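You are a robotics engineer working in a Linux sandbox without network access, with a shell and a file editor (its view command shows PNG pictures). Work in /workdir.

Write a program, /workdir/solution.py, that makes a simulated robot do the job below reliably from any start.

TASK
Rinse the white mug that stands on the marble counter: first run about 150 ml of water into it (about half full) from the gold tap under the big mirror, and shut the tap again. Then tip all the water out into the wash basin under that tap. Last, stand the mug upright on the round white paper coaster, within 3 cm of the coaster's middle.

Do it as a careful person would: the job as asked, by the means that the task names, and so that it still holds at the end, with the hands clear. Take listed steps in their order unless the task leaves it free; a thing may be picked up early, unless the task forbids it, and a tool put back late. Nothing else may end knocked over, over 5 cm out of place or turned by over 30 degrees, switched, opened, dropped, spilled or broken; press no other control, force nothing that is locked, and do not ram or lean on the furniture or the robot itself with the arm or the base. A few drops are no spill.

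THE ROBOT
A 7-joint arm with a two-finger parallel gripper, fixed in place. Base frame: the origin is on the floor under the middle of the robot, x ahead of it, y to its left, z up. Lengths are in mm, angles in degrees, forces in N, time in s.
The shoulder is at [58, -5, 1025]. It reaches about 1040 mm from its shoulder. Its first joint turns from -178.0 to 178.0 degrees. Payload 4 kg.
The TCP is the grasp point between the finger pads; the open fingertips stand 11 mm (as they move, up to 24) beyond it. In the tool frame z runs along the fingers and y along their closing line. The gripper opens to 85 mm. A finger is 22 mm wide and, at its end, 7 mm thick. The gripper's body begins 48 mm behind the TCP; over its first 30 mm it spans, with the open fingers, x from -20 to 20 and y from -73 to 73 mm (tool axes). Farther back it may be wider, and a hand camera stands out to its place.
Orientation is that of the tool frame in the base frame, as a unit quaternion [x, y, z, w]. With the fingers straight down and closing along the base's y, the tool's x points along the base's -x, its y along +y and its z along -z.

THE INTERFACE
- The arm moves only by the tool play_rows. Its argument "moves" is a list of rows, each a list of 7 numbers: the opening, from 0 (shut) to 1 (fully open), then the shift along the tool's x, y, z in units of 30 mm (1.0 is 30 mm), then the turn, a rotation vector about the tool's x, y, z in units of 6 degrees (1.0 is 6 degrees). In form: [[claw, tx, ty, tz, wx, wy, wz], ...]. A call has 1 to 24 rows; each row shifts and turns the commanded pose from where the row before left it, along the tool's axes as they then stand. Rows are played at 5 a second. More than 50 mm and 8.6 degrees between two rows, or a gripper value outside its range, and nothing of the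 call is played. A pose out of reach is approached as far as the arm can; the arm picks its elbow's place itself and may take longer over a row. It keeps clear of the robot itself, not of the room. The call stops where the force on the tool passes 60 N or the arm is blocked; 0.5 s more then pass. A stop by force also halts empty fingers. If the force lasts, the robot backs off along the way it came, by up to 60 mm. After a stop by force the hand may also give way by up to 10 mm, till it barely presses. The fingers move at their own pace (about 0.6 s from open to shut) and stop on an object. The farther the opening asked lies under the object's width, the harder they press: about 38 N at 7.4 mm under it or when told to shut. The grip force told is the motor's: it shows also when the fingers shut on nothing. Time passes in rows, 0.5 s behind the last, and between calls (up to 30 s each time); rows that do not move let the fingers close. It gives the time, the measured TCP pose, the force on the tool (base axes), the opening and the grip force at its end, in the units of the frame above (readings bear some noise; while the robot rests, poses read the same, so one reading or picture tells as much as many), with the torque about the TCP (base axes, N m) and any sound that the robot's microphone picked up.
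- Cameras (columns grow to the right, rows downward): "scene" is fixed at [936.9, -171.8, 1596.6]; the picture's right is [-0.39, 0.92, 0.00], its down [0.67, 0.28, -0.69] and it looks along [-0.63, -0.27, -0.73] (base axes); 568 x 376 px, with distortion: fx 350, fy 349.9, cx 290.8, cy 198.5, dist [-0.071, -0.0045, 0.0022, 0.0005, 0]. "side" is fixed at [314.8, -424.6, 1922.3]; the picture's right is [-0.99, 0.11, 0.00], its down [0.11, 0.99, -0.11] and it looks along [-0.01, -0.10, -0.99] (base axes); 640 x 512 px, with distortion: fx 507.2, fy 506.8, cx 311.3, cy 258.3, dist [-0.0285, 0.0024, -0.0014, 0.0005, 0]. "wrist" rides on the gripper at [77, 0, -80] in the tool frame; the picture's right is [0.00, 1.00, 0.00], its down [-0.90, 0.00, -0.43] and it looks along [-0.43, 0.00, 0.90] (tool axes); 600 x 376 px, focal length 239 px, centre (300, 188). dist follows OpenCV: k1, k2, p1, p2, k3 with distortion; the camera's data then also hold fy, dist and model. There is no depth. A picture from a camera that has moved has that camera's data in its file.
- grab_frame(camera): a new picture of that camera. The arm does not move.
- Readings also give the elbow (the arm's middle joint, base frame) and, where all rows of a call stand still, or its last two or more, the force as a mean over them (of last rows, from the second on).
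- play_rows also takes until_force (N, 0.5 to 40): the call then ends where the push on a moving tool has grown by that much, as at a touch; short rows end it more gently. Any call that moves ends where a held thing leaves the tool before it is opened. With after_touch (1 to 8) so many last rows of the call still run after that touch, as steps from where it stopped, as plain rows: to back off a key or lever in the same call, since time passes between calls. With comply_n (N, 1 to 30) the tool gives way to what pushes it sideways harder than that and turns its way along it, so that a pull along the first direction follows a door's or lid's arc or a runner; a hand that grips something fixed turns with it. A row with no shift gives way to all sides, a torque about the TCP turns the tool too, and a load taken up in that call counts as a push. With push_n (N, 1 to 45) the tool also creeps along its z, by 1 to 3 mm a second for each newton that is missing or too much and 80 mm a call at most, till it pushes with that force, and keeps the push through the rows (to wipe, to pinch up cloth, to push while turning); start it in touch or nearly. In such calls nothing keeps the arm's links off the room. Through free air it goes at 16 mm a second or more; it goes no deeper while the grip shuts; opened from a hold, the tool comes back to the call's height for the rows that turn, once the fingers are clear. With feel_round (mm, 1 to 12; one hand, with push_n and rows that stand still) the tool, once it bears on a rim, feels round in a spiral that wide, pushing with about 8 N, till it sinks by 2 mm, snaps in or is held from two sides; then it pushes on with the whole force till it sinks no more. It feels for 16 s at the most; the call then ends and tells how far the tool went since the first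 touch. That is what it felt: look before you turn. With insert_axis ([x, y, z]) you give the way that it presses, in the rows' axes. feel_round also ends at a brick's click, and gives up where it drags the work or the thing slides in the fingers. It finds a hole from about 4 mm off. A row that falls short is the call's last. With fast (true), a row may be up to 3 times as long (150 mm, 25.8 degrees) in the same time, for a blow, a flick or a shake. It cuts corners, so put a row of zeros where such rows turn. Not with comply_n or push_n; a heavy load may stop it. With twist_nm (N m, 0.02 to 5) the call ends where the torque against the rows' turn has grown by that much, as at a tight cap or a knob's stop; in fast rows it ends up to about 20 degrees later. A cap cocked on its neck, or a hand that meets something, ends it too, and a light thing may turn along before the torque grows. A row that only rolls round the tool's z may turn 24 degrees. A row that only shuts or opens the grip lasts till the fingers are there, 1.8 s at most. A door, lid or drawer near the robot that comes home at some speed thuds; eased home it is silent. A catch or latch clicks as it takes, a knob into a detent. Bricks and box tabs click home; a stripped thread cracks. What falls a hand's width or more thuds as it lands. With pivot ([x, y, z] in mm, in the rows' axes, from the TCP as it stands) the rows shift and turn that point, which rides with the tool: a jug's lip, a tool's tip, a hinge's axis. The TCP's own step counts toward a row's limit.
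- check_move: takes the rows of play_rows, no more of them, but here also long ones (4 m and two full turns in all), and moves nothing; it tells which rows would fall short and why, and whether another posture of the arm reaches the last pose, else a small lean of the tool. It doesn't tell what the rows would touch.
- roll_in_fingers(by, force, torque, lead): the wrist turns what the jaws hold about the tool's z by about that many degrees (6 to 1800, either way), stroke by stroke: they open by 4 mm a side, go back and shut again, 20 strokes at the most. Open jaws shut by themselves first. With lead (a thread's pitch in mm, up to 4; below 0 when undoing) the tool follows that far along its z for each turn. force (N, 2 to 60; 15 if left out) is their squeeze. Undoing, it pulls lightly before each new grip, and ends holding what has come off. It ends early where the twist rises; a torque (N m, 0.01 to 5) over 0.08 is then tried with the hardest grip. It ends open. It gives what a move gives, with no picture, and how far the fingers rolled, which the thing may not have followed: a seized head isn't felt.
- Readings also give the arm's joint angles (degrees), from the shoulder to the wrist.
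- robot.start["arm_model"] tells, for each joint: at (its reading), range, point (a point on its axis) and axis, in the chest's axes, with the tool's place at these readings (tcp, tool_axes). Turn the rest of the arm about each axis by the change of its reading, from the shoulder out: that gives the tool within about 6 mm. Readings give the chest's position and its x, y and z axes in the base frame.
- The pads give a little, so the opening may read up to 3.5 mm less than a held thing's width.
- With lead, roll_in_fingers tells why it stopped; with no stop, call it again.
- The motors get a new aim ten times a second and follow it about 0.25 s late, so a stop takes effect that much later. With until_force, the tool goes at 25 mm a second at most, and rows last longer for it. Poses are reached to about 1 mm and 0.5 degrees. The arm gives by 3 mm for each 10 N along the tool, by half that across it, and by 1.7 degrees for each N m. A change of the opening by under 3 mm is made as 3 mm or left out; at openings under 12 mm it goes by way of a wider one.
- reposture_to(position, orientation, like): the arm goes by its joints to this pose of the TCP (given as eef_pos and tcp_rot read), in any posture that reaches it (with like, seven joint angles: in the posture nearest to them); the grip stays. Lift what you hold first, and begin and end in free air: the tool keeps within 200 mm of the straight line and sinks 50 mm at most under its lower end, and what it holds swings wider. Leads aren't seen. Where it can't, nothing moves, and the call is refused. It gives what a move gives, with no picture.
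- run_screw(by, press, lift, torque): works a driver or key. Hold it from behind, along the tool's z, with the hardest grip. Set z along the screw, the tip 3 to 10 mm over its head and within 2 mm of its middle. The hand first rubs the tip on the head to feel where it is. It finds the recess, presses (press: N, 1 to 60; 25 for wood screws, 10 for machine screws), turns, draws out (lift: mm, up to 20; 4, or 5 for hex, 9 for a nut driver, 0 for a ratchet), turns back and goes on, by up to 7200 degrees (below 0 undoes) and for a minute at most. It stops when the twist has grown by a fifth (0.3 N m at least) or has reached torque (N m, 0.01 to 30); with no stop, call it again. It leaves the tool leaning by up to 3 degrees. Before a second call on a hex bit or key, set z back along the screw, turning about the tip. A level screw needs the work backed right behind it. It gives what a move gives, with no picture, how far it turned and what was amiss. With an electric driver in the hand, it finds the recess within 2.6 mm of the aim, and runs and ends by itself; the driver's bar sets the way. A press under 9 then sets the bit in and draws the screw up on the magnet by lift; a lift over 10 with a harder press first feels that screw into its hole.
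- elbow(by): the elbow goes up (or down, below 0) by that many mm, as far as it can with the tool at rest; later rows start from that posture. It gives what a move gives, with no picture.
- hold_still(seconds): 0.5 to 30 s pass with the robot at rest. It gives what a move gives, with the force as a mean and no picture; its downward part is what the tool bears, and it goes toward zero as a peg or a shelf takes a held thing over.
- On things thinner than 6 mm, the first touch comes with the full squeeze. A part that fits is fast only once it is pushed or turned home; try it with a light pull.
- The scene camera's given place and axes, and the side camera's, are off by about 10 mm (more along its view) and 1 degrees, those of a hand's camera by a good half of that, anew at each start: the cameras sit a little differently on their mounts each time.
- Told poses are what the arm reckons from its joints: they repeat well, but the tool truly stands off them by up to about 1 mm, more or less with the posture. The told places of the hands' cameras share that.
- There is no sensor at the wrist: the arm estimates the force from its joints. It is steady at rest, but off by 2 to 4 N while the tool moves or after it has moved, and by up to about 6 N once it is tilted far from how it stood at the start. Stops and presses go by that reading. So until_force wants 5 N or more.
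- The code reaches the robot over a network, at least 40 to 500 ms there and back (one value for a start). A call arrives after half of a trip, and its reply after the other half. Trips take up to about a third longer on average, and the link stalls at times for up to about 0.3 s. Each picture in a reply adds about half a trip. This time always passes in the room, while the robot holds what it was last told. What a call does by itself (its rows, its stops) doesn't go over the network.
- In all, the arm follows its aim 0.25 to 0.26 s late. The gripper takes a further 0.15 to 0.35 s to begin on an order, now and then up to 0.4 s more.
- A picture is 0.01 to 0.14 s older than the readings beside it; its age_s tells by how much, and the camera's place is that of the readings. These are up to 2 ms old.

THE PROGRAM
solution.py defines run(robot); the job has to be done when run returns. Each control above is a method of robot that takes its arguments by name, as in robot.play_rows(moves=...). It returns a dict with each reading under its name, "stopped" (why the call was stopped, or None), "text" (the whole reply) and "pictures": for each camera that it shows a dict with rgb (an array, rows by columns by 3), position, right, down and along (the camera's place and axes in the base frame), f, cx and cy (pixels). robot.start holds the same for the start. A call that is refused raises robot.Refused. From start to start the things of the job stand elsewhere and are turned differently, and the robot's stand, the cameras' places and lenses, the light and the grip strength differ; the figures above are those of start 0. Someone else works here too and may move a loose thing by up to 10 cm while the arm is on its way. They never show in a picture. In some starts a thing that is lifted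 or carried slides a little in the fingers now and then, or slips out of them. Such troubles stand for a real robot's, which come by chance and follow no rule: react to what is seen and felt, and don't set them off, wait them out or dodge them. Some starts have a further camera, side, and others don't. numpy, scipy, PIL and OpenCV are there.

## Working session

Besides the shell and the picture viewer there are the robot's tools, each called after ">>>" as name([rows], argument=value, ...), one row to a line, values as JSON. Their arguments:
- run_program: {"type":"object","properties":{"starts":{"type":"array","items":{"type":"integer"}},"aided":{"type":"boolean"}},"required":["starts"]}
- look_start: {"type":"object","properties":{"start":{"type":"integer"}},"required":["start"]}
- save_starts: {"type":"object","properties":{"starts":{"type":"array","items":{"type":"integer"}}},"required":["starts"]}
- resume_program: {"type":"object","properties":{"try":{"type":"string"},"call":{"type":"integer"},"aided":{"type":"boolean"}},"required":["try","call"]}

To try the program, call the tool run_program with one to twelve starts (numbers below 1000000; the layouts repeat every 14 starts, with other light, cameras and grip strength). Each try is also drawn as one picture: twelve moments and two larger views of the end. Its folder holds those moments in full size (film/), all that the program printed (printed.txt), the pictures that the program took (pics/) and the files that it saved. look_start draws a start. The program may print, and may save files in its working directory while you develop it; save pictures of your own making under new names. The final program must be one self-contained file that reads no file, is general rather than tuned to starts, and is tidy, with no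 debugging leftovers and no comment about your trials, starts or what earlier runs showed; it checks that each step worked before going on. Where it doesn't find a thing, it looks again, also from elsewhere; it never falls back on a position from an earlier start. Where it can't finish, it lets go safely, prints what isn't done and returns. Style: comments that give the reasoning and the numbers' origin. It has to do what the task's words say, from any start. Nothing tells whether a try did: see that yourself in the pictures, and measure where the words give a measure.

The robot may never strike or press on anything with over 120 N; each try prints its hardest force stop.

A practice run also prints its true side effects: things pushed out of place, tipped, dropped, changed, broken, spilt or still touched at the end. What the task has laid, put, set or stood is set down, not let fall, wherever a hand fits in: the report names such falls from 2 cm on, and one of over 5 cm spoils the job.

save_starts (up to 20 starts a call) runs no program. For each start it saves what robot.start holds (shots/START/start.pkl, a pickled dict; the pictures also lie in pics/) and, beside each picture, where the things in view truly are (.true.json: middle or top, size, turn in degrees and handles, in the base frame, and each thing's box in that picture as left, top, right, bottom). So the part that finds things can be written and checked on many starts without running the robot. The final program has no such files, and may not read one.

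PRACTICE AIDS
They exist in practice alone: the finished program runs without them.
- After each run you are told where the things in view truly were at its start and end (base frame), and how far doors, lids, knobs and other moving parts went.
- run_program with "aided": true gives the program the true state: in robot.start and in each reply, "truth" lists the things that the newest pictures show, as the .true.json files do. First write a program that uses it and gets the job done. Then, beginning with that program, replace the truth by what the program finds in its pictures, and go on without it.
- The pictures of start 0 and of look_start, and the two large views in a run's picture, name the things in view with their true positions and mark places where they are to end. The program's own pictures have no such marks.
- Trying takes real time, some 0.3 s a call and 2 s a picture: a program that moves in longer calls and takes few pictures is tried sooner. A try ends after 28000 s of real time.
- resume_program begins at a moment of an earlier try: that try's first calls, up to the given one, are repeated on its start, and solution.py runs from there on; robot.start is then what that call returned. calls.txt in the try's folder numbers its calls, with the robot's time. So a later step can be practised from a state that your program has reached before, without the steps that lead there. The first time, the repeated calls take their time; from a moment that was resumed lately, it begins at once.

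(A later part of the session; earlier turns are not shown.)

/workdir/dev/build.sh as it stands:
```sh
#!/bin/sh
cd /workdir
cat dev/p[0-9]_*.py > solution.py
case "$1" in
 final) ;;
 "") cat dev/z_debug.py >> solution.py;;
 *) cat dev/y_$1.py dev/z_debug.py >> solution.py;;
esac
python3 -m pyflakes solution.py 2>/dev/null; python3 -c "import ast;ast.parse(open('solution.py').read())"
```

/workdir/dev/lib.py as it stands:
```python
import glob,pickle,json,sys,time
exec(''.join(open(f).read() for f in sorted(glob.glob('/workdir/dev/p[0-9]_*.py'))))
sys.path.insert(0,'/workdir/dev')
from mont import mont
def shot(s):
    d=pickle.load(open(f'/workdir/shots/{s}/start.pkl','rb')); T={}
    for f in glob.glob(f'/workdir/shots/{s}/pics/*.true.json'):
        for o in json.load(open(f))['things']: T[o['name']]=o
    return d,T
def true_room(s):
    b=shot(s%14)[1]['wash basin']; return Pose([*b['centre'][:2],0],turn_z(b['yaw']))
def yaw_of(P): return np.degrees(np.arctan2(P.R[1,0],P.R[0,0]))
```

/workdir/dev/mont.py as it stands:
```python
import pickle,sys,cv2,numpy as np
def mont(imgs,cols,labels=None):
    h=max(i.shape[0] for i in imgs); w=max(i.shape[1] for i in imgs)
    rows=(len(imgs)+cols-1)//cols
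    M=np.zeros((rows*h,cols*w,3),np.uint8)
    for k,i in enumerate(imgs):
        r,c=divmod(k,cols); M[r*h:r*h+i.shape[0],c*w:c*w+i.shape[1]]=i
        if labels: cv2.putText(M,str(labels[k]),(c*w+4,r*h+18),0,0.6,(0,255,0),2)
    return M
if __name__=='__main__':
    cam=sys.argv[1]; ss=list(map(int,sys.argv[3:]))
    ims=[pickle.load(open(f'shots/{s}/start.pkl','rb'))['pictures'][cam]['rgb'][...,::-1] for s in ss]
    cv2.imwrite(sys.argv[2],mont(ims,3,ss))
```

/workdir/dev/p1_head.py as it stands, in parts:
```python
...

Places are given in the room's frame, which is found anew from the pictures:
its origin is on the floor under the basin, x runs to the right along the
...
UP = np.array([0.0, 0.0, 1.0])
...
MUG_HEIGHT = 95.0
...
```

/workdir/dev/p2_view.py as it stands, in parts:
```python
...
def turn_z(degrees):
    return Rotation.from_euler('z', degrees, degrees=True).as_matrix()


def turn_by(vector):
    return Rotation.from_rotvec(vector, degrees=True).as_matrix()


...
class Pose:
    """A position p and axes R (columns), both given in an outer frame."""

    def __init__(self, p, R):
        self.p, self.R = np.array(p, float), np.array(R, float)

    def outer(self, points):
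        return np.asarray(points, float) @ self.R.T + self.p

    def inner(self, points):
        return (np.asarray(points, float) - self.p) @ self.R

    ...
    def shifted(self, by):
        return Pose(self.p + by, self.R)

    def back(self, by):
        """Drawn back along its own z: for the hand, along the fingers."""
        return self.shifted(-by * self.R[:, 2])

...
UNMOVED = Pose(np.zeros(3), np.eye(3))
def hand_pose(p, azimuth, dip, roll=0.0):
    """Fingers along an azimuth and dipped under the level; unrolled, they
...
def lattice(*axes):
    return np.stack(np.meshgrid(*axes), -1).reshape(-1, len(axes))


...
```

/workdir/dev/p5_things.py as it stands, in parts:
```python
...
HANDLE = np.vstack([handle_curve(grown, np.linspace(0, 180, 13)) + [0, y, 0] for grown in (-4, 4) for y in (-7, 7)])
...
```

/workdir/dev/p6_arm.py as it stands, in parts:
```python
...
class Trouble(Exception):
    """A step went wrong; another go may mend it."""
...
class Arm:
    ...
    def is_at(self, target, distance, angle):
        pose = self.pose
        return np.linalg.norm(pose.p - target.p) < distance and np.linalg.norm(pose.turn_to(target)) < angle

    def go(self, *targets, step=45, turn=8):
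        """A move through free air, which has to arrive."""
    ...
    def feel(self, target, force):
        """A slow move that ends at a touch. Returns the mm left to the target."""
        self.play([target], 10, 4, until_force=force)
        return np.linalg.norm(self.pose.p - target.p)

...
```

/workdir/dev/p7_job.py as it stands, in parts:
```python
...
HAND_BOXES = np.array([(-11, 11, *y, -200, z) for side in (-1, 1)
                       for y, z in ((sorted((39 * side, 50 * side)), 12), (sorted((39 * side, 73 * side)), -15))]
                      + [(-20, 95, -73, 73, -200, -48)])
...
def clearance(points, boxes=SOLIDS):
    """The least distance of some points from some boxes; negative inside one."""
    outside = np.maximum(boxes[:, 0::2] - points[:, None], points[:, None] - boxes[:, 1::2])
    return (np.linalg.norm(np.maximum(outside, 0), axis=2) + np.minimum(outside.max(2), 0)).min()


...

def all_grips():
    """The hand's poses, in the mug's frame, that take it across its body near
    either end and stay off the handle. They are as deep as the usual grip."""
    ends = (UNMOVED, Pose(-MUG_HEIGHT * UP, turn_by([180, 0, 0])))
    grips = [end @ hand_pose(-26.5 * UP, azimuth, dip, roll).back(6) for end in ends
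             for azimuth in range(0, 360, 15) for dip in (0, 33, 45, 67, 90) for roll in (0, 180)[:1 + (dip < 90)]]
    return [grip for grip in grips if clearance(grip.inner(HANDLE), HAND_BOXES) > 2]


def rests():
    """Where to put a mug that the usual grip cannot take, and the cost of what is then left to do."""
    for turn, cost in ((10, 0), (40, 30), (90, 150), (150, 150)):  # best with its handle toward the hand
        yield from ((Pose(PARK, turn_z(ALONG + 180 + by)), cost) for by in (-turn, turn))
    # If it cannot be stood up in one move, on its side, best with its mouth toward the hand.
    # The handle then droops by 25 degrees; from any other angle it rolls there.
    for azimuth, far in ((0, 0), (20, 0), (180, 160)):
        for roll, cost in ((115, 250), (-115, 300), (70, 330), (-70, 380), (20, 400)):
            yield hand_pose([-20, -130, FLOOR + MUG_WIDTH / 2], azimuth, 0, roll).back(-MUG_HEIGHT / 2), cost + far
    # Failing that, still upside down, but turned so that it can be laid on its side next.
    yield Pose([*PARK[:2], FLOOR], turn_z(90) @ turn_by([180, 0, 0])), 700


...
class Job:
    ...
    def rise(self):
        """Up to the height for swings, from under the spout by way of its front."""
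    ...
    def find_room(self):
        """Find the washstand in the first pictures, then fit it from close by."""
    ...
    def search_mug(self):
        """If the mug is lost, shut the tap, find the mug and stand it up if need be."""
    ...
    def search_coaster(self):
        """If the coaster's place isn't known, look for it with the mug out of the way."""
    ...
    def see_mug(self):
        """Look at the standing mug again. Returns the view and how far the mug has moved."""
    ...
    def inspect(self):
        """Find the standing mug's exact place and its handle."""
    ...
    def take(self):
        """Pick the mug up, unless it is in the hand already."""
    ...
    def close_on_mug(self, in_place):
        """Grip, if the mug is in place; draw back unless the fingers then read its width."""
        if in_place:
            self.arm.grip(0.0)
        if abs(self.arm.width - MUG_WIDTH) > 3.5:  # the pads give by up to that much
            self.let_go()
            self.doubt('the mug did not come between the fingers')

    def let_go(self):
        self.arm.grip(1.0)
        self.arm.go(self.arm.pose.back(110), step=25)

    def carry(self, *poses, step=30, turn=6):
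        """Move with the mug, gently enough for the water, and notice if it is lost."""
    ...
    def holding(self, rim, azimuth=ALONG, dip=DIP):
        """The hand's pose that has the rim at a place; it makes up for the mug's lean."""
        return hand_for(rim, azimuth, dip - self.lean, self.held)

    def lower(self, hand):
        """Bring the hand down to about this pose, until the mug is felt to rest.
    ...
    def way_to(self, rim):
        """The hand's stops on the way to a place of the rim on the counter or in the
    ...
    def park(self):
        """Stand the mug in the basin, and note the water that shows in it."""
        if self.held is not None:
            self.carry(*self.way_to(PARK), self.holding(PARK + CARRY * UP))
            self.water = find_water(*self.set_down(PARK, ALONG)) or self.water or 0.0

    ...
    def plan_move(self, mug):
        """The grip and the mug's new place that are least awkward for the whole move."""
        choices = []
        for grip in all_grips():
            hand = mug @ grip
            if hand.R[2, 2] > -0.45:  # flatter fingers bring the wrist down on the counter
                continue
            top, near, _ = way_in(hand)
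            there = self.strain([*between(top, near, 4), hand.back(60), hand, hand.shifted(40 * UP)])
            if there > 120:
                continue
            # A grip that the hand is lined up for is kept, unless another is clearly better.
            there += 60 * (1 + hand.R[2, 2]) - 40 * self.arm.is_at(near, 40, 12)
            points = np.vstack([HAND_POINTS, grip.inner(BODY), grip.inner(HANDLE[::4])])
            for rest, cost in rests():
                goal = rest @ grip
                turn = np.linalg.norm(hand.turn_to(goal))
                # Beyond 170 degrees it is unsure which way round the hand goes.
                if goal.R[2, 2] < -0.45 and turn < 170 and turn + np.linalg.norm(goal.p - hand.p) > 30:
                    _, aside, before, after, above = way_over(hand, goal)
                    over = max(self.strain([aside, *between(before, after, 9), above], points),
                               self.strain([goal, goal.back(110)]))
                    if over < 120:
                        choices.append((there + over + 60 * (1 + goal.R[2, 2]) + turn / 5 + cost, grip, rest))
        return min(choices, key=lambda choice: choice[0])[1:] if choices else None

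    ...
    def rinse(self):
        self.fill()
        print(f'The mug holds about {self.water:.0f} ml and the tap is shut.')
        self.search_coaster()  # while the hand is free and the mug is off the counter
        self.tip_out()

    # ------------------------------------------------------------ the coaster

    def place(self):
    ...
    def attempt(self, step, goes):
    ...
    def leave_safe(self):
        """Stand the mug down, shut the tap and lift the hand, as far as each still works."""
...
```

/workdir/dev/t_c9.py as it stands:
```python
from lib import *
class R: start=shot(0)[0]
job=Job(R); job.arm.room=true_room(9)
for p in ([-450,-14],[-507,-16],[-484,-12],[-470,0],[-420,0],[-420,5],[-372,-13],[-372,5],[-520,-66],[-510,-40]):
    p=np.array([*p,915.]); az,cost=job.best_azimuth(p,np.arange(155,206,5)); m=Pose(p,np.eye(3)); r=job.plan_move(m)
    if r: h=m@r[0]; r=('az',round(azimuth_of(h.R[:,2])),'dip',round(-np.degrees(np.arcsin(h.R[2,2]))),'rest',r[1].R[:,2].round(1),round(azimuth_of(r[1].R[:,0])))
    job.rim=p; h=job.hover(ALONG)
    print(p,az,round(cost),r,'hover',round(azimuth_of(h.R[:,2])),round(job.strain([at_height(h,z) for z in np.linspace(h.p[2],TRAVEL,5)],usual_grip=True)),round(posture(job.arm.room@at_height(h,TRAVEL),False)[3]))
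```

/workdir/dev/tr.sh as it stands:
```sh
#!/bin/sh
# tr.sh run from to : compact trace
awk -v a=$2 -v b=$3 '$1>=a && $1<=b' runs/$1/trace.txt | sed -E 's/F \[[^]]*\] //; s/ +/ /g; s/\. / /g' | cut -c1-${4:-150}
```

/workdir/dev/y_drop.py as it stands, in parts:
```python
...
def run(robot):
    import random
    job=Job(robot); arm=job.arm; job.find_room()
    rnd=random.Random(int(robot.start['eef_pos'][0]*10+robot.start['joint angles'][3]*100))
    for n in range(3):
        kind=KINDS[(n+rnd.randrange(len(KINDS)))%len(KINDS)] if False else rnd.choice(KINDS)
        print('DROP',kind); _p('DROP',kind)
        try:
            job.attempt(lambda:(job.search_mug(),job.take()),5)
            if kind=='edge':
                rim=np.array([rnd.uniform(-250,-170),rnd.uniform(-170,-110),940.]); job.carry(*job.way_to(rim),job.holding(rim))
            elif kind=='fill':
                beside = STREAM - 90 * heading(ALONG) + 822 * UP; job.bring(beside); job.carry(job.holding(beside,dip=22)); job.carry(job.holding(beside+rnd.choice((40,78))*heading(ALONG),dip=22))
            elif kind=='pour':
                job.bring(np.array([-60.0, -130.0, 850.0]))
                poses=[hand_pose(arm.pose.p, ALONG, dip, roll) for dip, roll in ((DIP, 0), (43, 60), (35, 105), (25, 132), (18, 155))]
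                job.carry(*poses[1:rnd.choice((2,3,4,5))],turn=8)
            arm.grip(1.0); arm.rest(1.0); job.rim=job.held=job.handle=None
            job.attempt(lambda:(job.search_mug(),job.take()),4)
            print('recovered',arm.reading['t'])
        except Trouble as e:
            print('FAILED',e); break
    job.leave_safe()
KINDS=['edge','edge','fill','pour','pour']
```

```bash
cd /workdir && python3 - <<'E'
import glob,re,numpy as np
out=[];n=0
for f in sorted(glob.glob('runs/0[12][0-9]_*/trace.txt')):
    P=[]
    for l in open(f):
        if ' play_ ' in l and 70<float(l.split(' w ')[1].split()[0])<82: break
        if 'TRUE #' in l and 'mug' in l: P.append((np.array(l.split('[')[1].split(']')[0].split(),float),l.split(' h')[1].split()[0]))
    if not P: continue
    n+=1
    for (a,h0),(b,h1) in zip(P,P[1:]):
        if np.linalg.norm(a-b)>10: s=int(f.split('start')[1].split('/')[0]); out.append((s%14,s,f[5:8],a[:2].round().tolist(),b[:2].round().tolist(),round(np.linalg.norm(a-b)),h1))
print(n,len(out))
for o in sorted(out): print(*o)
E
```

```text
106 92
0 0 012 [-362.0, -196.0] [-365.0, -209.0] 13 0
0 0 014 [-362.0, -196.0] [-364.0, -209.0] 13 0
0 0 015 [-366.0, -205.0] [-359.0, -152.0] 54 2
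0 0 015 [-362.0, -196.0] [-364.0, -208.0] 13 0
0 0 016 [-362.0, -196.0] [-364.0, -210.0] 14 0
0 0 025 [-366.0, -206.0] [-401.0, -256.0] 61 -9
0 0 025 [-362.0, -196.0] [-364.0, -210.0] 14 0
0 14 019 [-366.0, -208.0] [-339.0, -158.0] 57 -0
0 42 021 [-374.0, -208.0] [-363.0, -211.0] 11 0
0 56 027 [-368.0, -196.0] [-365.0, -209.0] 13 0
1 1 013 [-667.0, -183.0] [-692.0, -225.0] 49 -7
1 15 018 [-665.0, -157.0] [-667.0, -184.0] 27 0
1 15 019 [-665.0, -157.0] [-667.0, -183.0] 27 -0
1 29 020 [-649.0, -183.0] [-667.0, -185.0] 18 0
1 43 021 [-679.0, -183.0] [-665.0, -185.0] 14 0
1 43 021 [-668.0, -182.0] [-641.0, -131.0] 57 2
1 57 027 [-668.0, -182.0] [-667.0, -275.0] 93 2
1 57 027 [-665.0, -175.0] [-664.0, -186.0] 12 0
2 2 013 [-364.0, -145.0] [-366.0, -160.0] 15 0
2 2 018 [-364.0, -145.0] [-365.0, -160.0] 15 0
2 16 019 [-370.0, -145.0] [-365.0, -161.0] 17 0
2 30 020 [-364.0, -145.0] [-365.0, -160.0] 15 -0
2 58 027 [-370.0, -151.0] [-363.0, -162.0] 13 0
3 3 013 [-415.0, -276.0] [-434.0, -295.0] 27 -4
3 3 013 [-398.0, -257.0] [-390.0, -249.0] 11 -0
3 3 013 [-390.0, -250.0] [-415.0, -276.0] 36 -1
3 3 016 [-398.0, -257.0] [-390.0, -250.0] 11 -0
3 3 016 [-390.0, -251.0] [-405.0, -328.0] 78 -9
3 17 019 [-398.0, -233.0] [-391.0, -250.0] 18 -0
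3 31 020 [-393.0, -249.0] [-340.0, -211.0] 65 -3
3 31 020 [-374.0, -251.0] [-393.0, -253.0] 19 0
3 31 021 [-374.0, -251.0] [-393.0, -252.0] 19 0
3 31 022 [-374.0, -251.0] [-392.0, -252.0] 18 0
3 45 021 [-398.0, -228.0] [-391.0, -251.0] 24 0
3 59 027 [-392.0, -251.0] [-388.0, -170.0] 81 3
4 4 013 [-474.0, -172.0] [-428.0, -242.0] 83 -5
4 18 019 [-487.0, -166.0] [-474.0, -175.0] 16 -0
4 32 020 [-476.0, -176.0] [-416.0, -202.0] 65 -0
4 32 020 [-469.0, -158.0] [-474.0, -178.0] 20 -0
4 32 021 [-469.0, -158.0] [-474.0, -176.0] 19 -0
4 60 027 [-487.0, -178.0] [-476.0, -171.0] 13 -1
5 5 013 [-422.0, -181.0] [-464.0, -231.0] 65 -12
5 5 025 [-421.0, -191.0] [-422.0, -181.0] 10 0
5 19 019 [-427.0, -173.0] [-423.0, -182.0] 10 0
5 19 019 [-423.0, -181.0] [-481.0, -182.0] 58 0
5 33 020 [-433.0, -179.0] [-419.0, -180.0] 14 -0
5 61 027 [-427.0, -167.0] [-422.0, -181.0] 15 -0
6 34 020 [-481.0, -196.0] [-428.0, -221.0] 58 -2
6 34 022 [-482.0, -197.0] [-435.0, -126.0] 85 8
6 48 026 [-475.0, -180.0] [-481.0, -197.0] 18 0
6 62 028 [-493.0, -186.0] [-484.0, -197.0] 14 0
7 21 018 [-539.0, -337.0] [-471.0, -306.0] 75 1
7 35 020 [-532.0, -327.0] [-534.0, -340.0] 13 0
7 35 021 [-532.0, -327.0] [-534.0, -341.0] 14 0
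7 63 028 [-541.0, -315.0] [-537.0, -340.0] 25 0
7 63 028 [-539.0, -337.0] [-484.0, -297.0] 68 1
8 50 026 [-310.0, -27.0] [-327.0, -44.0] 24 0
8 64 028 [-334.0, -57.0] [-329.0, -43.0] 14 -0
9 9 013 [-421.0, -66.0] [-370.0, -57.0] 52 1
9 9 013 [-421.0, -52.0] [-420.0, -66.0] 15 -0
9 9 015 [-421.0, -52.0] [-421.0, -66.0] 14 -0
9 9 025 [-421.0, -52.0] [-420.0, -68.0] 16 0
9 23 019 [-415.0, -52.0] [-420.0, -66.0] 15 -0
9 37 020 [-417.0, -46.0] [-418.0, -72.0] 26 0
9 51 026 [-433.0, -58.0] [-420.0, -66.0] 16 -0
9 65 028 [-422.0, -65.0] [-374.0, -12.0] 71 -1
10 24 019 [-392.0, -270.0] [-382.0, -273.0] 11 0
10 38 020 [-380.0, -258.0] [-382.0, -270.0] 12 -0
10 66 028 [-386.0, -258.0] [-379.0, -277.0] 20 -0
10 66 028 [-384.0, -271.0] [-319.0, -323.0] 83 -1
11 11 013 [-490.0, -307.0] [-466.0, -331.0] 34 -0
11 11 017 [-490.0, -307.0] [-466.0, -330.0] 34 -0
11 11 018 [-490.0, -307.0] [-465.0, -332.0] 36 0
11 11 018 [-467.0, -331.0] [-406.0, -323.0] 62 3
11 11 022 [-490.0, -307.0] [-465.0, -333.0] 36 0
11 11 022 [-467.0, -331.0] [-385.0, -327.0] 82 -1
11 39 021 [-472.0, -307.0] [-467.0, -333.0] 26 -0
11 67 028 [-468.0, -332.0] [-496.0, -247.0] 90 7
11 109 024 [-105.0, -182.0] [-102.0, -173.0] 10 84
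11 109 024 [-102.0, -173.0] [-91.0, -129.0] 45 92
12 12 016 [-382.0, -212.0] [-460.0, -243.0] 84 5
12 40 021 [-376.0, -199.0] [-383.0, -213.0] 15 0
12 54 026 [-394.0, -205.0] [-381.0, -213.0] 15 0
12 54 027 [-394.0, -205.0] [-383.0, -212.0] 13 -0
12 54 027 [-384.0, -209.0] [-456.0, -237.0] 78 -7
12 54 028 [-394.0, -205.0] [-383.0, -212.0] 13 -0
12 68 028 [-384.0, -212.0] [-453.0, -152.0] 91 4
12 68 028 [-376.0, -193.0] [-385.0, -211.0] 21 -0
13 41 021 [-442.0, -195.0] [-455.0, -264.0] 70 -11
13 41 021 [-440.0, -178.0] [-441.0, -196.0] 19 -0
13 55 027 [-442.0, -197.0] [-496.0, -169.0] 61 4
13 55 027 [-428.0, -196.0] [-442.0, -196.0] 14 0
```

```bash
cd /workdir && python3 - <<'E'
def rep(f,a,b):
    s=open(f).read(); assert s.count(a)==1,a; open(f,'w').write(s.replace(a,b))
f='dev/p7_job.py'; s=open(f).read()
old=s[s.index('def all_grips():'):s.index('def rests():')]
new='''def all_grips():
    """The hand's poses, in the mug's frame, that take it across its body near either end, each with a
    cost. They are as deep as the usual grip or, where the handle is in the way of that, 11 mm less."""
    for end in (UNMOVED, Pose(-MUG_HEIGHT * UP, turn_by([180, 0, 0]))):
        for azimuth, dip, roll in lattice(range(0, 360, 15), (0, 33, 45, 67, 90), (0, 180)):
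            for depth, cost in ((26.5, 0), (15.5, 150)):
                grip = end @ hand_pose(-depth * UP, azimuth, dip, roll).back(6)
                if clearance(grip.inner(HANDLE), HAND_BOXES) > 2:
                    yield grip, cost
                    break


'''
rep(f,old,new)
rep(f,"        for grip in all_grips():\n","        for grip, shallow in all_grips():\n")
rep(f,"            there += 60 * (1 + hand.R[2, 2]) - 40 * self.arm.is_at(near, 40, 12)\n","            there += shallow + 60 * (1 + hand.R[2, 2]) - 40 * self.arm.is_at(near, 40, 12)\n")
rep(f,'''        self.search_coaster()
        self.take()
        # The mug hides''','''        self.search_coaster()
        if abs(self.lean) > 10:  # the steep hand that makes up for it may not reach the coaster
            self.park()
        self.take()
        # The mug hides''')
E
cd dev; python3 - <<'E'
from lib import *
G=list(all_grips()); print(len(G),sum(c>0 for _,c in G))
E
time python3 t_c9.py; cat t_gap.py
```

```text
296 20
[-450.  -14.  915.] 155 231 ('az', 165, 'dip', 33, 'rest', array([-0.,  0.,  1.]), 20) hover 150 4 34
[-507.  -16.  915.] 160 459 ('az', 150, 'dip', 33, 'rest', array([-0.,  0.,  1.]), 20) hover 140 130 17
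[-484.  -12.  915.] 160 389 ('az', 150, 'dip', 33, 'rest', array([-0.,  0.,  1.]), 20) hover 140 24 27
[-470.    0.  915.] 160 485 None hover 140 21 28
[-420.    0.  915.] 155 227 ('az', 135, 'dip', 45, 'rest', array([-0.,  0.,  1.]), 20) hover 150 0 37
[-420.    5.  915.] 155 321 None hover 150 0 35
[-372.  -13.  915.] 160 36 ('az', 150, 'dip', 45, 'rest', array([-0.,  0.,  1.]), 20) hover 160 0 40
[-372.    5.  915.] 155 180 ('az', 135, 'dip', 45, 'rest', array([-0.,  0.,  1.]), 20) hover 160 7 33
[-520.  -66.  915.] 160 345 ('az', 165, 'dip', 33, 'rest', array([-0.,  0.,  1.]), 20) hover 150 18 29
[-510.  -40.  915.] 160 345 ('az', 150, 'dip', 33, 'rest', array([-0.,  0.,  1.]), 20) hover 140 23 27
from lib import *
class R: 
    start=shot(0)[0]
rng=np.random.default_rng(int(sys.argv[2]))
def frames():
  while True:
    k=rng.choice(['lying','lying','lying','lying','down','up','up','tilt'])
    x,y=rng.uniform(-195,100),rng.uniform(-200,10); a=rng.uniform(0,360)
    if k=='lying': m=hand_pose([x,y,FLOOR+39],a,0,rng.choice([-115,115])).back(-47.5)
    if k=='down': m=Pose([x,y,FLOOR],turn_z(a)@turn_by([180,0,0]))
    if k=='up': m=Pose([x,y,FLOOR+95],turn_z(a))
    if k=='tilt': b=rng.uniform(0,360); m=hand_pose([*(DRAIN[:2]+33*heading(b)[:2]),737],b,-66,a).back(-47.5)
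    P=m.outer(np.vstack([BODY,HANDLE]))
    if P[:,0].min()>-238 and P[:,1].min()>-240 and P[:,1].max()<62: return k,m
from collections import Counter
C=Counter(); out=[]
for n in range(int(sys.argv[1])):
    s=n%14; job=Job(R); job.arm.room=true_room(s); k,m=frames(); t=time.time()
    try: g,r=job.plan_move(m); res='ok'
    except Trouble as e: res='NONE'; out.append((s,k,m.p,m.R))
    C[k,res]+=1; C['t']+=time.time()-t
print(sorted(C.items(),key=str)); pickle.dump(out,open(f'/workdir/dev/gaps{sys.argv[2]}.pkl','wb'))
real	0m4.489s
user	0m4.623s
sys	0m0.060s
```

```bash
cd /workdir && cat > dev/y_far.py <<'E'


# ======== practice harness: the mug is first put near the box, far away ========
_job_run=run
def run(robot):
    import random
    job=Job(robot); arm=job.arm
    rnd=random.Random(int(robot.start['pictures']['scene']['position'][0]*10))
    T=[(-505,-22),(-450,-14),(-420,-3),(-520,-66),(-372,0),(-484,-20)]
    k=int(abs(robot.start['pictures']['scene']['rgb'].astype(int).sum()))%len(T)
    job.find_room(); print('TARGET',T[k])
    def put():
        job.search_mug(); job.inspect(); target=Pose([*T[k],915.],np.eye(3)); grip=job.plan_move(target)[0]
        a,b=Pose(job.rim,turn_z(job.handle))@grip,target@grip
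        arm.go(a.back(110)); 
        if job.see_mug()[1]>4: raise Trouble('moved')
        arm.go(a.back(60)); job.close_on_mug(arm.feel(a,8)<4); job.carry(a.shifted(35*UP)); job.lower(b); job.let_go(); job.rise()
    try:
        job.attempt(put,4)
        job.attempt(job.rinse,15); job.attempt(job.place,12); print('done')
    except Trouble as e: print('FAILED',e); job.leave_safe()
E
dev/build.sh far
```

```text
(no output)
```

>>> run_program(starts=[9,23,37,51,65,79], aided=true)

```text
start 9: the program ran to its end; ended at 88 s after 40 calls; force stops 0; side effects: mug is still touched; picture: runs/029_start9/film.png
truly, at the start (base frame, mm): mug middle [672.0, -608.0, 867.0], turned 180.0 degrees; wash basin middle [271.0, -674.0, 601.0], turned 180.0 degrees; right coaster top [658.0, -501.0, 820.0], turned -45.0 degrees; paper coaster middle [658.0, -501.0, 820.0], turned -65.0 degrees
truly, at the end (base frame, mm): mug middle [542.0, -478.0, 1060.0], turned -174.0 degrees; wash basin middle [271.0, -674.0, 601.0], turned 180.0 degrees; right coaster top [658.0, -501.0, 820.0], turned -45.0 degrees; paper coaster middle [658.0, -501.0, 820.0], turned -65.0 degrees; polishing cloth middle [742.0, -821.0, 919.0], its own corners [[849.0, -913.0, 921.0], [634.0, -914.0, 921.0], [629.0, -910.0, 918.0], [871.0, -949.0, 918.0]], 54% lying open; drinking glass middle [920.0, -451.0, 864.0], turned 180.0 degrees
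truly, parts that move: bamboo box drawer slides from 0 (shut) to 150 (open) mm: 0 at the start, 0 to 0 on the way, 0 at the end; basin tap knob turns from 0 (shut) to 90 (open) degrees: 0 at the start, 0 to 0 on the way, 0 at the end; wash basin stopper turns from 0 (shut) to 90 (open) degrees: 90 at the start, 90 to 90 on the way, 90 at the end
TARGET (-505, -22)
Trying again, as moved.
Trying again, as a pose was out of reach.
Trying again, as the mug is not where it was.
FAILED the mug is not where it was
t 87.8

start 23: the program ran to its end; ended at 314 s after 150 calls; force stops 0; side effects: none; picture: runs/029_start23/film.png
truly, at the start (base frame, mm): mug middle [672.0, -608.0, 867.0], turned 180.0 degrees; wash basin middle [271.0, -674.0, 601.0], turned 180.0 degrees; right coaster top [658.0, -501.0, 820.0], turned -45.0 degrees
truly, at the end (base frame, mm): mug middle [642.0, -504.0, 868.0], turned -174.0 degrees; wash basin middle [271.0, -674.0, 601.0], turned 180.0 degrees; right coaster top [658.0, -501.0, 820.0], turned -45.0 degrees; paper coaster middle [658.0, -501.0, 820.0], turned -65.0 degrees
truly, parts that move: bamboo box drawer slides from 0 (shut) to 150 (open) mm: 0 at the start, 0 to 0 on the way, 0 at the end; basin tap knob turns from 0 (shut) to 90 (open) degrees: 0 at the start, 0 to 18.6 on the way, 0.2 at the end; wash basin stopper turns from 0 (shut) to 90 (open) degrees: 90 at the start, 90 to 90 on the way, 90 at the end; mirror light button slides from 0 (shut) to 4 (open) mm: -0 at the start, -0 to -0 on the way, -0 at the end
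TARGET (-484, -20)
Trying again, as moved.
turn_knob True knob 19.5
catch_water 148.241 knob 19.5
turn_knob False knob 1.4
water 145
The mug holds about 145 ml and the tap is shut.
done
t 313.4

start 37: the program ran to its end; ended at 364 s after 156 calls; force stops 0; side effects: none; picture: runs/029_start37/film.png
truly, at the start (base frame, mm): mug middle [672.0, -608.0, 867.0], turned 180.0 degrees; wash basin middle [271.0, -674.0, 601.0], turned -180.0 degrees; right coaster top [658.0, -501.0, 820.0], turned -44.0 degrees
truly, at the end (base frame, mm): mug middle [646.0, -503.0, 868.0], turned -174.0 degrees; wash basin middle [271.0, -674.0, 601.0], turned -180.0 degrees; right coaster top [658.0, -501.0, 820.0], turned -44.0 degrees; paper coaster middle [658.0, -501.0, 820.0], turned -65.0 degrees
truly, parts that move: bamboo box drawer slides from 0 (shut) to 150 (open) mm: 0 at the start, 0 to 0 on the way, -0 at the end; basin tap knob turns from 0 (shut) to 90 (open) degrees: 0 at the start, 0 to 18.5 on the way, 0 at the end; wash basin stopper turns from 0 (shut) to 90 (open) degrees: 90 at the start, 90 to 90 on the way, 90 at the end
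TARGET (-372, 0)
Trying again, as the mug did not come between the fingers.
turn_knob True knob 19.0
catch_water 140.331 knob 19.0
turn_knob False knob 1.6
water 137
The mug holds about 137 ml and the tap is shut.
done
t 363.8

start 51: the program ran to its end; ended at 309 s after 145 calls; force stops 0; side effects: none; picture: runs/029_start51/film.png
truly, at the start (base frame, mm): mug middle [672.0, -608.0, 867.0], turned 180.0 degrees; wash basin middle [271.0, -674.0, 601.0], turned 180.0 degrees; right coaster top [658.0, -501.0, 820.0], turned -45.0 degrees
truly, at the end (base frame, mm): mug middle [642.0, -504.0, 868.0], turned -177.0 degrees; wash basin middle [271.0, -674.0, 601.0], turned 180.0 degrees; right coaster top [658.0, -501.0, 820.0], turned -45.0 degrees; paper coaster middle [658.0, -501.0, 820.0], turned -65.0 degrees
truly, parts that move: bamboo box drawer slides from 0 (shut) to 150 (open) mm: 0 at the start, 0 to 0 on the way, 0 at the end; basin tap knob turns from 0 (shut) to 90 (open) degrees: 0 at the start, 0 to 18.7 on the way, -0 at the end; wash basin stopper turns from 0 (shut) to 90 (open) degrees: 90 at the start, 90 to 90 on the way, 90 at the end
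TARGET (-450, -14)
turn_knob True knob 19.1
catch_water 151.120 knob 19.1
turn_knob False knob 2.0
water 150
The mug holds about 150 ml and the tap is shut.
done
t 308.9

start 65: the program ran to its end; ended at 112 s after 50 calls; force stops 0; side effects: mug is still touched; picture: runs/029_start65/film.png
truly, at the start (base frame, mm): mug middle [672.0, -608.0, 867.0], turned 180.0 degrees; wash basin middle [271.0, -674.0, 601.0], turned 180.0 degrees; right coaster top [658.0, -501.0, 820.0], turned -45.0 degrees; hair slide middle [-298.0, -470.0, 840.0], turned 83.0 degrees
truly, at the end (base frame, mm): mug middle [675.0, -583.0, 1031.0], turned 166.0 degrees; wash basin middle [271.0, -674.0, 601.0], turned 180.0 degrees; right coaster top [658.0, -501.0, 820.0], turned -45.0 degrees; paper coaster middle [658.0, -501.0, 820.0], turned -65.0 degrees; polishing cloth middle [742.0, -821.0, 919.0], its own corners [[849.0, -913.0, 921.0], [634.0, -914.0, 921.0], [629.0, -910.0, 918.0], [871.0, -949.0, 918.0]], 54% lying open; bamboo box drawer middle [754.0, -802.0, 853.0], slid to 0.0 (shut 0.0, open 150.0); bamboo box middle [754.0, -840.0, 868.0], turned 180.0 degrees; drinking glass middle [920.0, -451.0, 864.0], turned 180.0 degrees; drinking glass middle [1020.0, -571.0, 864.0], turned 180.0 degrees; guest soap middle [422.0, -834.0, 835.0], turned -150.0 degrees; soap dish middle [420.0, -825.0, 826.0], turned 162.0 degrees
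truly, parts that move: basin tap knob turns from 0 (shut) to 90 (open) degrees: 0 at the start, 0 to 0 on the way, 0 at the end; bamboo box drawer slides from 0 (shut) to 150 (open) mm: 0 at the start, 0 to 0 on the way, 0 at the end; wash basin stopper turns from 0 (shut) to 90 (open) degrees: 90 at the start, 90 to 90 on the way, 90 at the end; top supply drawer slides from 0 (shut) to 360 (open) mm: 0 at the start, 0 to 0 on the way, 0 at the end
TARGET (-484, -20)
Trying again, as moved.
Trying again, as the mug slipped out of the fingers.
Trying again, as a pose was out of reach.
FAILED a pose was out of reach
t 112.3

start 79: the program ran to its end; ended at 313 s after 150 calls; force stops 0; side effects: none; picture: runs/029_start79/film.png
truly, at the start (base frame, mm): mug middle [672.0, -608.0, 867.0], turned 180.0 degrees; wash basin middle [271.0, -674.0, 601.0], turned 180.0 degrees; right coaster top [658.0, -501.0, 820.0], turned -45.0 degrees
truly, at the end (base frame, mm): mug middle [644.0, -497.0, 868.0], turned 165.0 degrees; wash basin middle [271.0, -674.0, 601.0], turned 180.0 degrees; right coaster top [658.0, -501.0, 820.0], turned -45.0 degrees; paper coaster middle [658.0, -501.0, 820.0], turned -65.0 degrees
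truly, parts that move: basin tap knob turns from 0 (shut) to 90 (open) degrees: 0 at the start, 0 to 18.6 on the way, -0 at the end; bamboo box drawer slides from 0 (shut) to 150 (open) mm: 0 at the start, 0 to 0 on the way, 0 at the end; wash basin stopper turns from 0 (shut) to 90 (open) degrees: 90 at the start, 90 to 90 on the way, 90 at the end; left cleaning cupboard door turns from 0 (shut) to 100 (open) degrees: 0 at the start, 0 to 0 on the way, 0 at the end; top narrow drawer slides from 0 (shut) to 360 (open) mm: 0 at the start, 0 to 0 on the way, 0 at the end
TARGET (-450, -14)
turn_knob True knob 19.2
catch_water 152.943 knob 19.2
turn_knob False knob 0.0
water 158
The mug holds about 158 ml and the tap is shut.
done
t 312.8
```

```bash
cd /workdir && t=$(grep -m1 'hold_' runs/029_start9/trace.txt | cut -d' ' -f1); sh dev/tr.sh 029_start9 $(python3 -c "print($t-9,$t)") 130; echo; t=$(grep -m1 '! move_mug\|! take' runs/029_start37/trace.txt | cut -d' ' -f1); awk -v a=$t '$1>=a-14 && $1<=a' runs/029_start37/trace.txt | cut -c1-160; for s in 23 79 51; do echo; t=$(grep '> turn_knob -5' runs/029_start$s/trace.txt | head -1| cut -d' ' -f1); awk -v a=$t '$1>=a+10 && $1<=a+21' runs/029_start$s/trace.txt | cut -c1-150; done
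```

```text
69.8 elbow 0 [-365.4 -56.1 938 ] az147 w 78.5 30.6 q [-60, 54, -13, 71, -74, 10, 94] 
72.0 play_ 7 [-501 -25 929.3] az150 w 78.5 30.9 q [-43, 73, 20, 27, -56, 32, 44] 
73.2 play_ 3 [-499.3 -25 930.1] az150 w 78.5 30.7 q [-43, 73, 21, 27, -55, 33, 43] 
74.5 hold_ 0 [-499.3 -25 930 ] az150 w 78.5 31.2 q [-43, 73, 21, 27, -55, 33, 43] 
74.5 > search_mug 
74.5 > inspect 


216.3 repos 0 [ 129.4  -60.5 1080. ] az109 F [0.6, -2.8, -2.8] w 85.1 0.0 q [-89, 18, -1, 92, -20, 33, 31]  
218.8 play_ 9 [120.8 144.8 917.1] az109 F [0.4, -1.87, -1.75] w 68.4 0.1 q [-88, 54, 0, 58, -22, 31, 33]  
221.3 play_ 5 [111.2 172.  883.1] az109 F [0.5, -2.5, -0.7] w 68.4 0.2 q [-87, 60, 1, 50, -22, 32, 31]  
222.8 play_ 1 [111.8 172.4 883.7] az110 F [-0.05, -2.68, -0.37] w 50.7 41.8 q [-87, 60, 1, 50, -22, 32, 31]  
225.6 play_ 9 [111.5 172.4 883.5] az91 F [-0.8, -2.8, 0.2] w 50.7 41.8 q [-74, 60, 20, 53, -21, 30, 4] stopped in row 9: the torque grew by the amount

213.2 repos 0 [ 129.9  -60.  1079.8] az109 F [3.1, 0.7, 0.8] w 85.0 0.0 q [-88, 18, -1, 92, -20, 33, 30]  
215.7 play_ 9 [120.6 144.7 917.2] az109 F [2.21, 1.42, -0.32] w 68.2 0.1 q [-88, 54, 0, 58, -22, 31, 32]  
218.2 play_ 5 [111.5 171.6 883. ] az109 F [2.4, 1.7, 0.5] w 68.2 0.0 q [-87, 60, 1, 50, -21, 32, 30]  
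219.5 play_ 1 [112.2 171.9 883.3] az109 F [1.99, 1.67, 0.56] w 50.7 27.5 q [-87, 60, 1, 50, -21, 32, 30]  
222.4 play_ 9 [111.8 171.9 882.9] az91 F [1.5, 0.6, 1.1] w 50.3 28.5 q [-74, 60, 20, 53, -21, 29, 4] stopped in row 8: the torque grew by the amount a

210.1 repos 0 [ 129.9  -59.9 1080.1] az109 F [-2.9, 0.6, 1.2] w 85.0 0.1 q [-89, 18, -1, 92, -20, 32, 30]  
212.6 play_ 9 [120.7 145.  917.2] az109 F [-1.48, -0.16, 0.48] w 68.2 0.0 q [-88, 54, 0, 58, -21, 31, 31]  
215.0 play_ 5 [111.5 171.9 883.2] az109 F [-1.2, 0.8, 1.7] w 68.2 0.1 q [-87, 60, 1, 50, -21, 32, 30]  
216.5 play_ 1 [111.4 172.2 883.5] az109 F [-1.3, 0.49, 1.74] w 51.1 28.6 q [-87, 60, 1, 50, -21, 32, 30]  
218.9 play_ 9 [110.8 172.5 883.3] az91 F [-2.3, 0.7, 1.3] w 50.7 28.5 q [-75, 60, 19, 53, -20, 29, 4] stopped in row 9: the torque grew by the amount 
```

```bash
cd /workdir && grep -B3 -A1 'hold_' runs/029_start9/trace.txt | head -12 | cut -c1-150;  grep -n -B9 -A3 -m1 'did not come' runs/029_start37/trace.txt | cut -c1-170; grep -c 'did not come' runs/029_start37/trace.txt; for s in 23 79 51 37; do echo; t=$(grep '> turn_knob -5' runs/029_start$s/trace.txt | head -1| cut -d' ' -f1); awk -v a=$t '$1>=a+18 && $1<=a+27' runs/029_start$s/trace.txt | grep -v repos| cut -c1-140; done; head -c 0 /dev/null; sed -n 1,60p runs/029_start37/trace.txt | cut -c1-140 | sed -n 24,48p
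```

```text
69.8 elbow 0 [-365.4  -56.1  938. ] az147 F [-0.7, 1.3, -2.3] w 78.5 30.6 q [-60, 54, -13, 71, -74, 10, 94]  
72.0 play_ 7 [-501.   -25.   929.3] az150 F [-2.24, 0.32, -1.12] w 78.5 30.9 q [-43, 73, 20, 27, -56, 32, 44]  
73.2 play_ 3 [-499.3  -25.   930.1] az150 F [-2.42, 0.63, -1.51] w 78.5 30.7 q [-43, 73, 21, 27, -55, 33, 43]  
74.5 hold_ 0 [-499.3  -25.   930. ] az150 F [-2.32, 0.56, -1.52] w 78.5 31.2 q [-43, 73, 21, 27, -55, 33, 43]  
74.5 > search_mug 
0

222.8 play_ 1 [111.8 172.4 883.7] az110 F [-0.05, -2.68, -0.37] w 50.7 41.8 q [-87, 60, 1, 50, -22, 32, 31]  
225.6 play_ 9 [111.5 172.4 883.5] az91 F [-0.8, -2.8, 0.2] w 50.7 41.8 q [-74, 60, 20, 53, -21, 30, 4] stopped in row 9: the torque grew by 
226.6 play_ 2 [111.5 172.6 883.4] az91 F [0.8, -3.9, -0.2] w 50.7 41.6 q [-74, 60, 20, 53, -21, 29, 4] stopped in row 2: the torque grew by 
227.9 play_ 1 [111.4 172.6 883.4] az91 F [0.47, -2.61, -0.84] w 68.4 0.1 q [-74, 60, 20, 53, -21, 29, 4]  
230.6 play_ 10 [ 129.9  -60.3 1079.9] az92 F [-2.56, -3.95, -2.38] w 68.4 0.0 q [-59, 18, 28, 94, -10, 30, 1]  

222.4 play_ 9 [111.8 171.9 882.9] az91 F [1.5, 0.6, 1.1] w 50.3 28.5 q [-74, 60, 20, 53, -21, 29, 4] stopped in row 8: the torque grew by th
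223.7 play_ 2 [111.7 173.  882.3] az90 F [-0.5, 1.4, 0.5] w 51.5 27.1 q [-74, 61, 21, 52, -21, 30, 1] stopped in row 2: the torque grew by t
225.0 play_ 1 [111.8 172.4 882.7] az90 F [0.27, 2.02, -0.15] w 68.2 0.0 q [-73, 61, 22, 52, -21, 30, 0]  
226.5 elbow 0 [112.  172.5 883.1] az90 F [3.1, 3.2, -1.8] w 68.2 0.0 q [-77, 60, 12, 52, -7, 29, -7]  

218.9 play_ 9 [110.8 172.5 883.3] az91 F [-2.3, 0.7, 1.3] w 50.7 28.5 q [-75, 60, 19, 53, -20, 29, 4] stopped in row 9: the torque grew by t
219.9 play_ 2 [110.8 172.7 883. ] az92 F [-2.7, 0.5, 1.5] w 50.3 29.0 q [-75, 60, 18, 53, -21, 29, 4] stopped in row 2: the torque grew by t
221.2 play_ 1 [110.5 172.7 883. ] az91 F [-2.27, -0.22, 0.79] w 68.2 0.1 q [-74, 60, 20, 53, -20, 29, 3]  
223.9 play_ 10 [ 127.5  -61.  1079.4] az90 F [-3.15, -0.13, 0.94] w 68.2 0.1 q [-56, 19, 30, 94, -8, 30, -2]  
225.2 play_ 1 [ 127.6  -61.1 1079.4] az90 F [-3.28, -0.53, 0.96] w 85.0 0.1 q [-56, 19, 30, 94, -8, 30, -2]  

256.9 play_ 1 [111.8 172.  883.5] az109 F [-1.55, -0.4, -0.35] w 50.8 30.3 q [-86, 61, 2, 50, -22, 33, 31]  
260.1 play_ 8 [111.4 172.2 883.1] az91 F [-3.2, 1.8, 0.4] w 50.4 29.7 q [-74, 60, 20, 52, -21, 30, 4] stopped in row 8: the torque grew by t
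261.3 play_ 2 [111.4 172.5 883. ] az92 F [-1.2, 0.1, -0.3] w 50.4 29.4 q [-74, 60, 20, 52, -22, 30, 4] stopped in row 2: the torque grew by 
262.8 play_ 1 [111.5 172.4 883. ] az91 F [-0.99, 0.75, -0.53] w 68.2 0.1 q [-74, 60, 20, 52, -22, 30, 4]  
39.9 play_ 3 [-336.9  -96.  1055.6] az160 F [-1.14, 0.05, -0.34] w 85.0 0.0 q [-57, 45, -3, 54, -32, 47, 51]  
39.9    TRUE #4 mug [-419.9  -66.1  914.5] h-0 tilt 0
39.9    find_mug #4 [-419.5  -65.9  915. ] 
39.9    find_handle #4 0.000 True ERR [0.4 0.2 0.5] axis 0 handle 0
39.9 > plan_move [-372.    0.  915.] az0
39.9    plan hand [-369.    -3.   903.7] az135 dip 45 rest z [-0.  0.  1.] x [0.9 0.3 0. ]
43.5 play_ 6 [-361.3 -123.9  981.9] az135 F [-0.71, 1.01, -0.33] w 85.0 0.0 q [-34, 44, 18, 71, -28, 23, 19]  
43.5    TRUE #5 mug [-419.9  -66.1  914.5] h-0 tilt 0
43.5    find_mug #5 [-420.   -65.2  915. ] 
45.9 play_ 4 [-386.   -98.6  946.3] az135 F [-0.87, 0.34, -0.2] w 85.0 0.0 q [-36, 51, 17, 64, -29, 23, 19]  
49.5 play_ 6 [-414.6  -69.8  905. ] az135 F [-1.8, 1.3, 2.0] w 85.0 0.8 q [-37, 59, 18, 54, -29, 25, 16] stopped in row 6: the force on the 
51.4 play_ 1 [-415.   -68.2  915.8] az134 F [-3.68, 1.44, 4.73] w 11.9 29.7 q [-36, 59, 19, 54, -29, 25, 16]  
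54.0 play_ 1 [-414.7  -68.2  915.2] az135 F [-1.57, 1.03, 0.27] w 84.7 0.1 q [-36, 59, 19, 54, -29, 25, 16]  
56.3 play_ 7 [-360.  -124.7  992.2] az135 F [-1.67, 0.19, 0.22] w 84.7 0.1 q [-34, 43, 18, 72, -27, 22, 19]  
56.3 > search_mug 
56.3 > inspect 
58.5 play_ 6 [-337.3  -95.  1055.8] az160 F [-0.66, 0.89, -0.32] w 84.7 0.2 q [-58, 46, -5, 53, -30, 47, 50]  
58.5    TRUE #6 mug [-389.6  -44.1  914.5] h28 tilt 0
58.5    find_mug #6 [-389.4  -43.6  915. ] 
58.5    find_handle #6 0.000 False ERR [0.2 0.4 0.6] axis 0 handle 28
61.4 play_ 6 [-333.  -111.3 1055.6] az130 F [-2.06, -0.45, 0.02] w 84.7 0.1 q [-31, 40, 27, 68, -26, 32, 12]  
61.4    TRUE #7 mug [-389.6  -44.1  914.5] h28 tilt 0
61.4    find_mug #7 [-390.2  -43.3  915. ] 
61.4    find_handle #7 30.000 True ERR [-0.5  0.7  0.6] axis 0 handle 2
61.4 > plan_move [-372.    0.  915.] az0
```

```bash
cd /workdir && python3 - <<'E'
s=open('dev/y_drop.py').read()
s=s.replace("for n in range(3):","for n in range(2):")
s=s.replace("            elif kind=='fill':","""            elif kind=='wall':
                rim=np.array([rnd.uniform(-170,-60),rnd.uniform(-185,-150),rnd.uniform(880,930)]); job.carry(*job.way_to(np.array([-110,-140,820.])),job.holding(np.array([-110,-140,880.])),job.holding(rim,dip=rnd.uniform(25,70)))
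            elif kind=='fill':""")
s=s.replace("KINDS=['edge','edge','fill','pour','pour']","KINDS=['edge','wall','wall','fill','pour']")
s=s.replace("job.attempt(lambda:(job.search_mug(),job.take()),4)","job.attempt(lambda:(job.search_mug(),job.take()),7)")
open('dev/y_drop.py','w').write(s)
E
dev/build.sh drop
```

```text
(no output)
```

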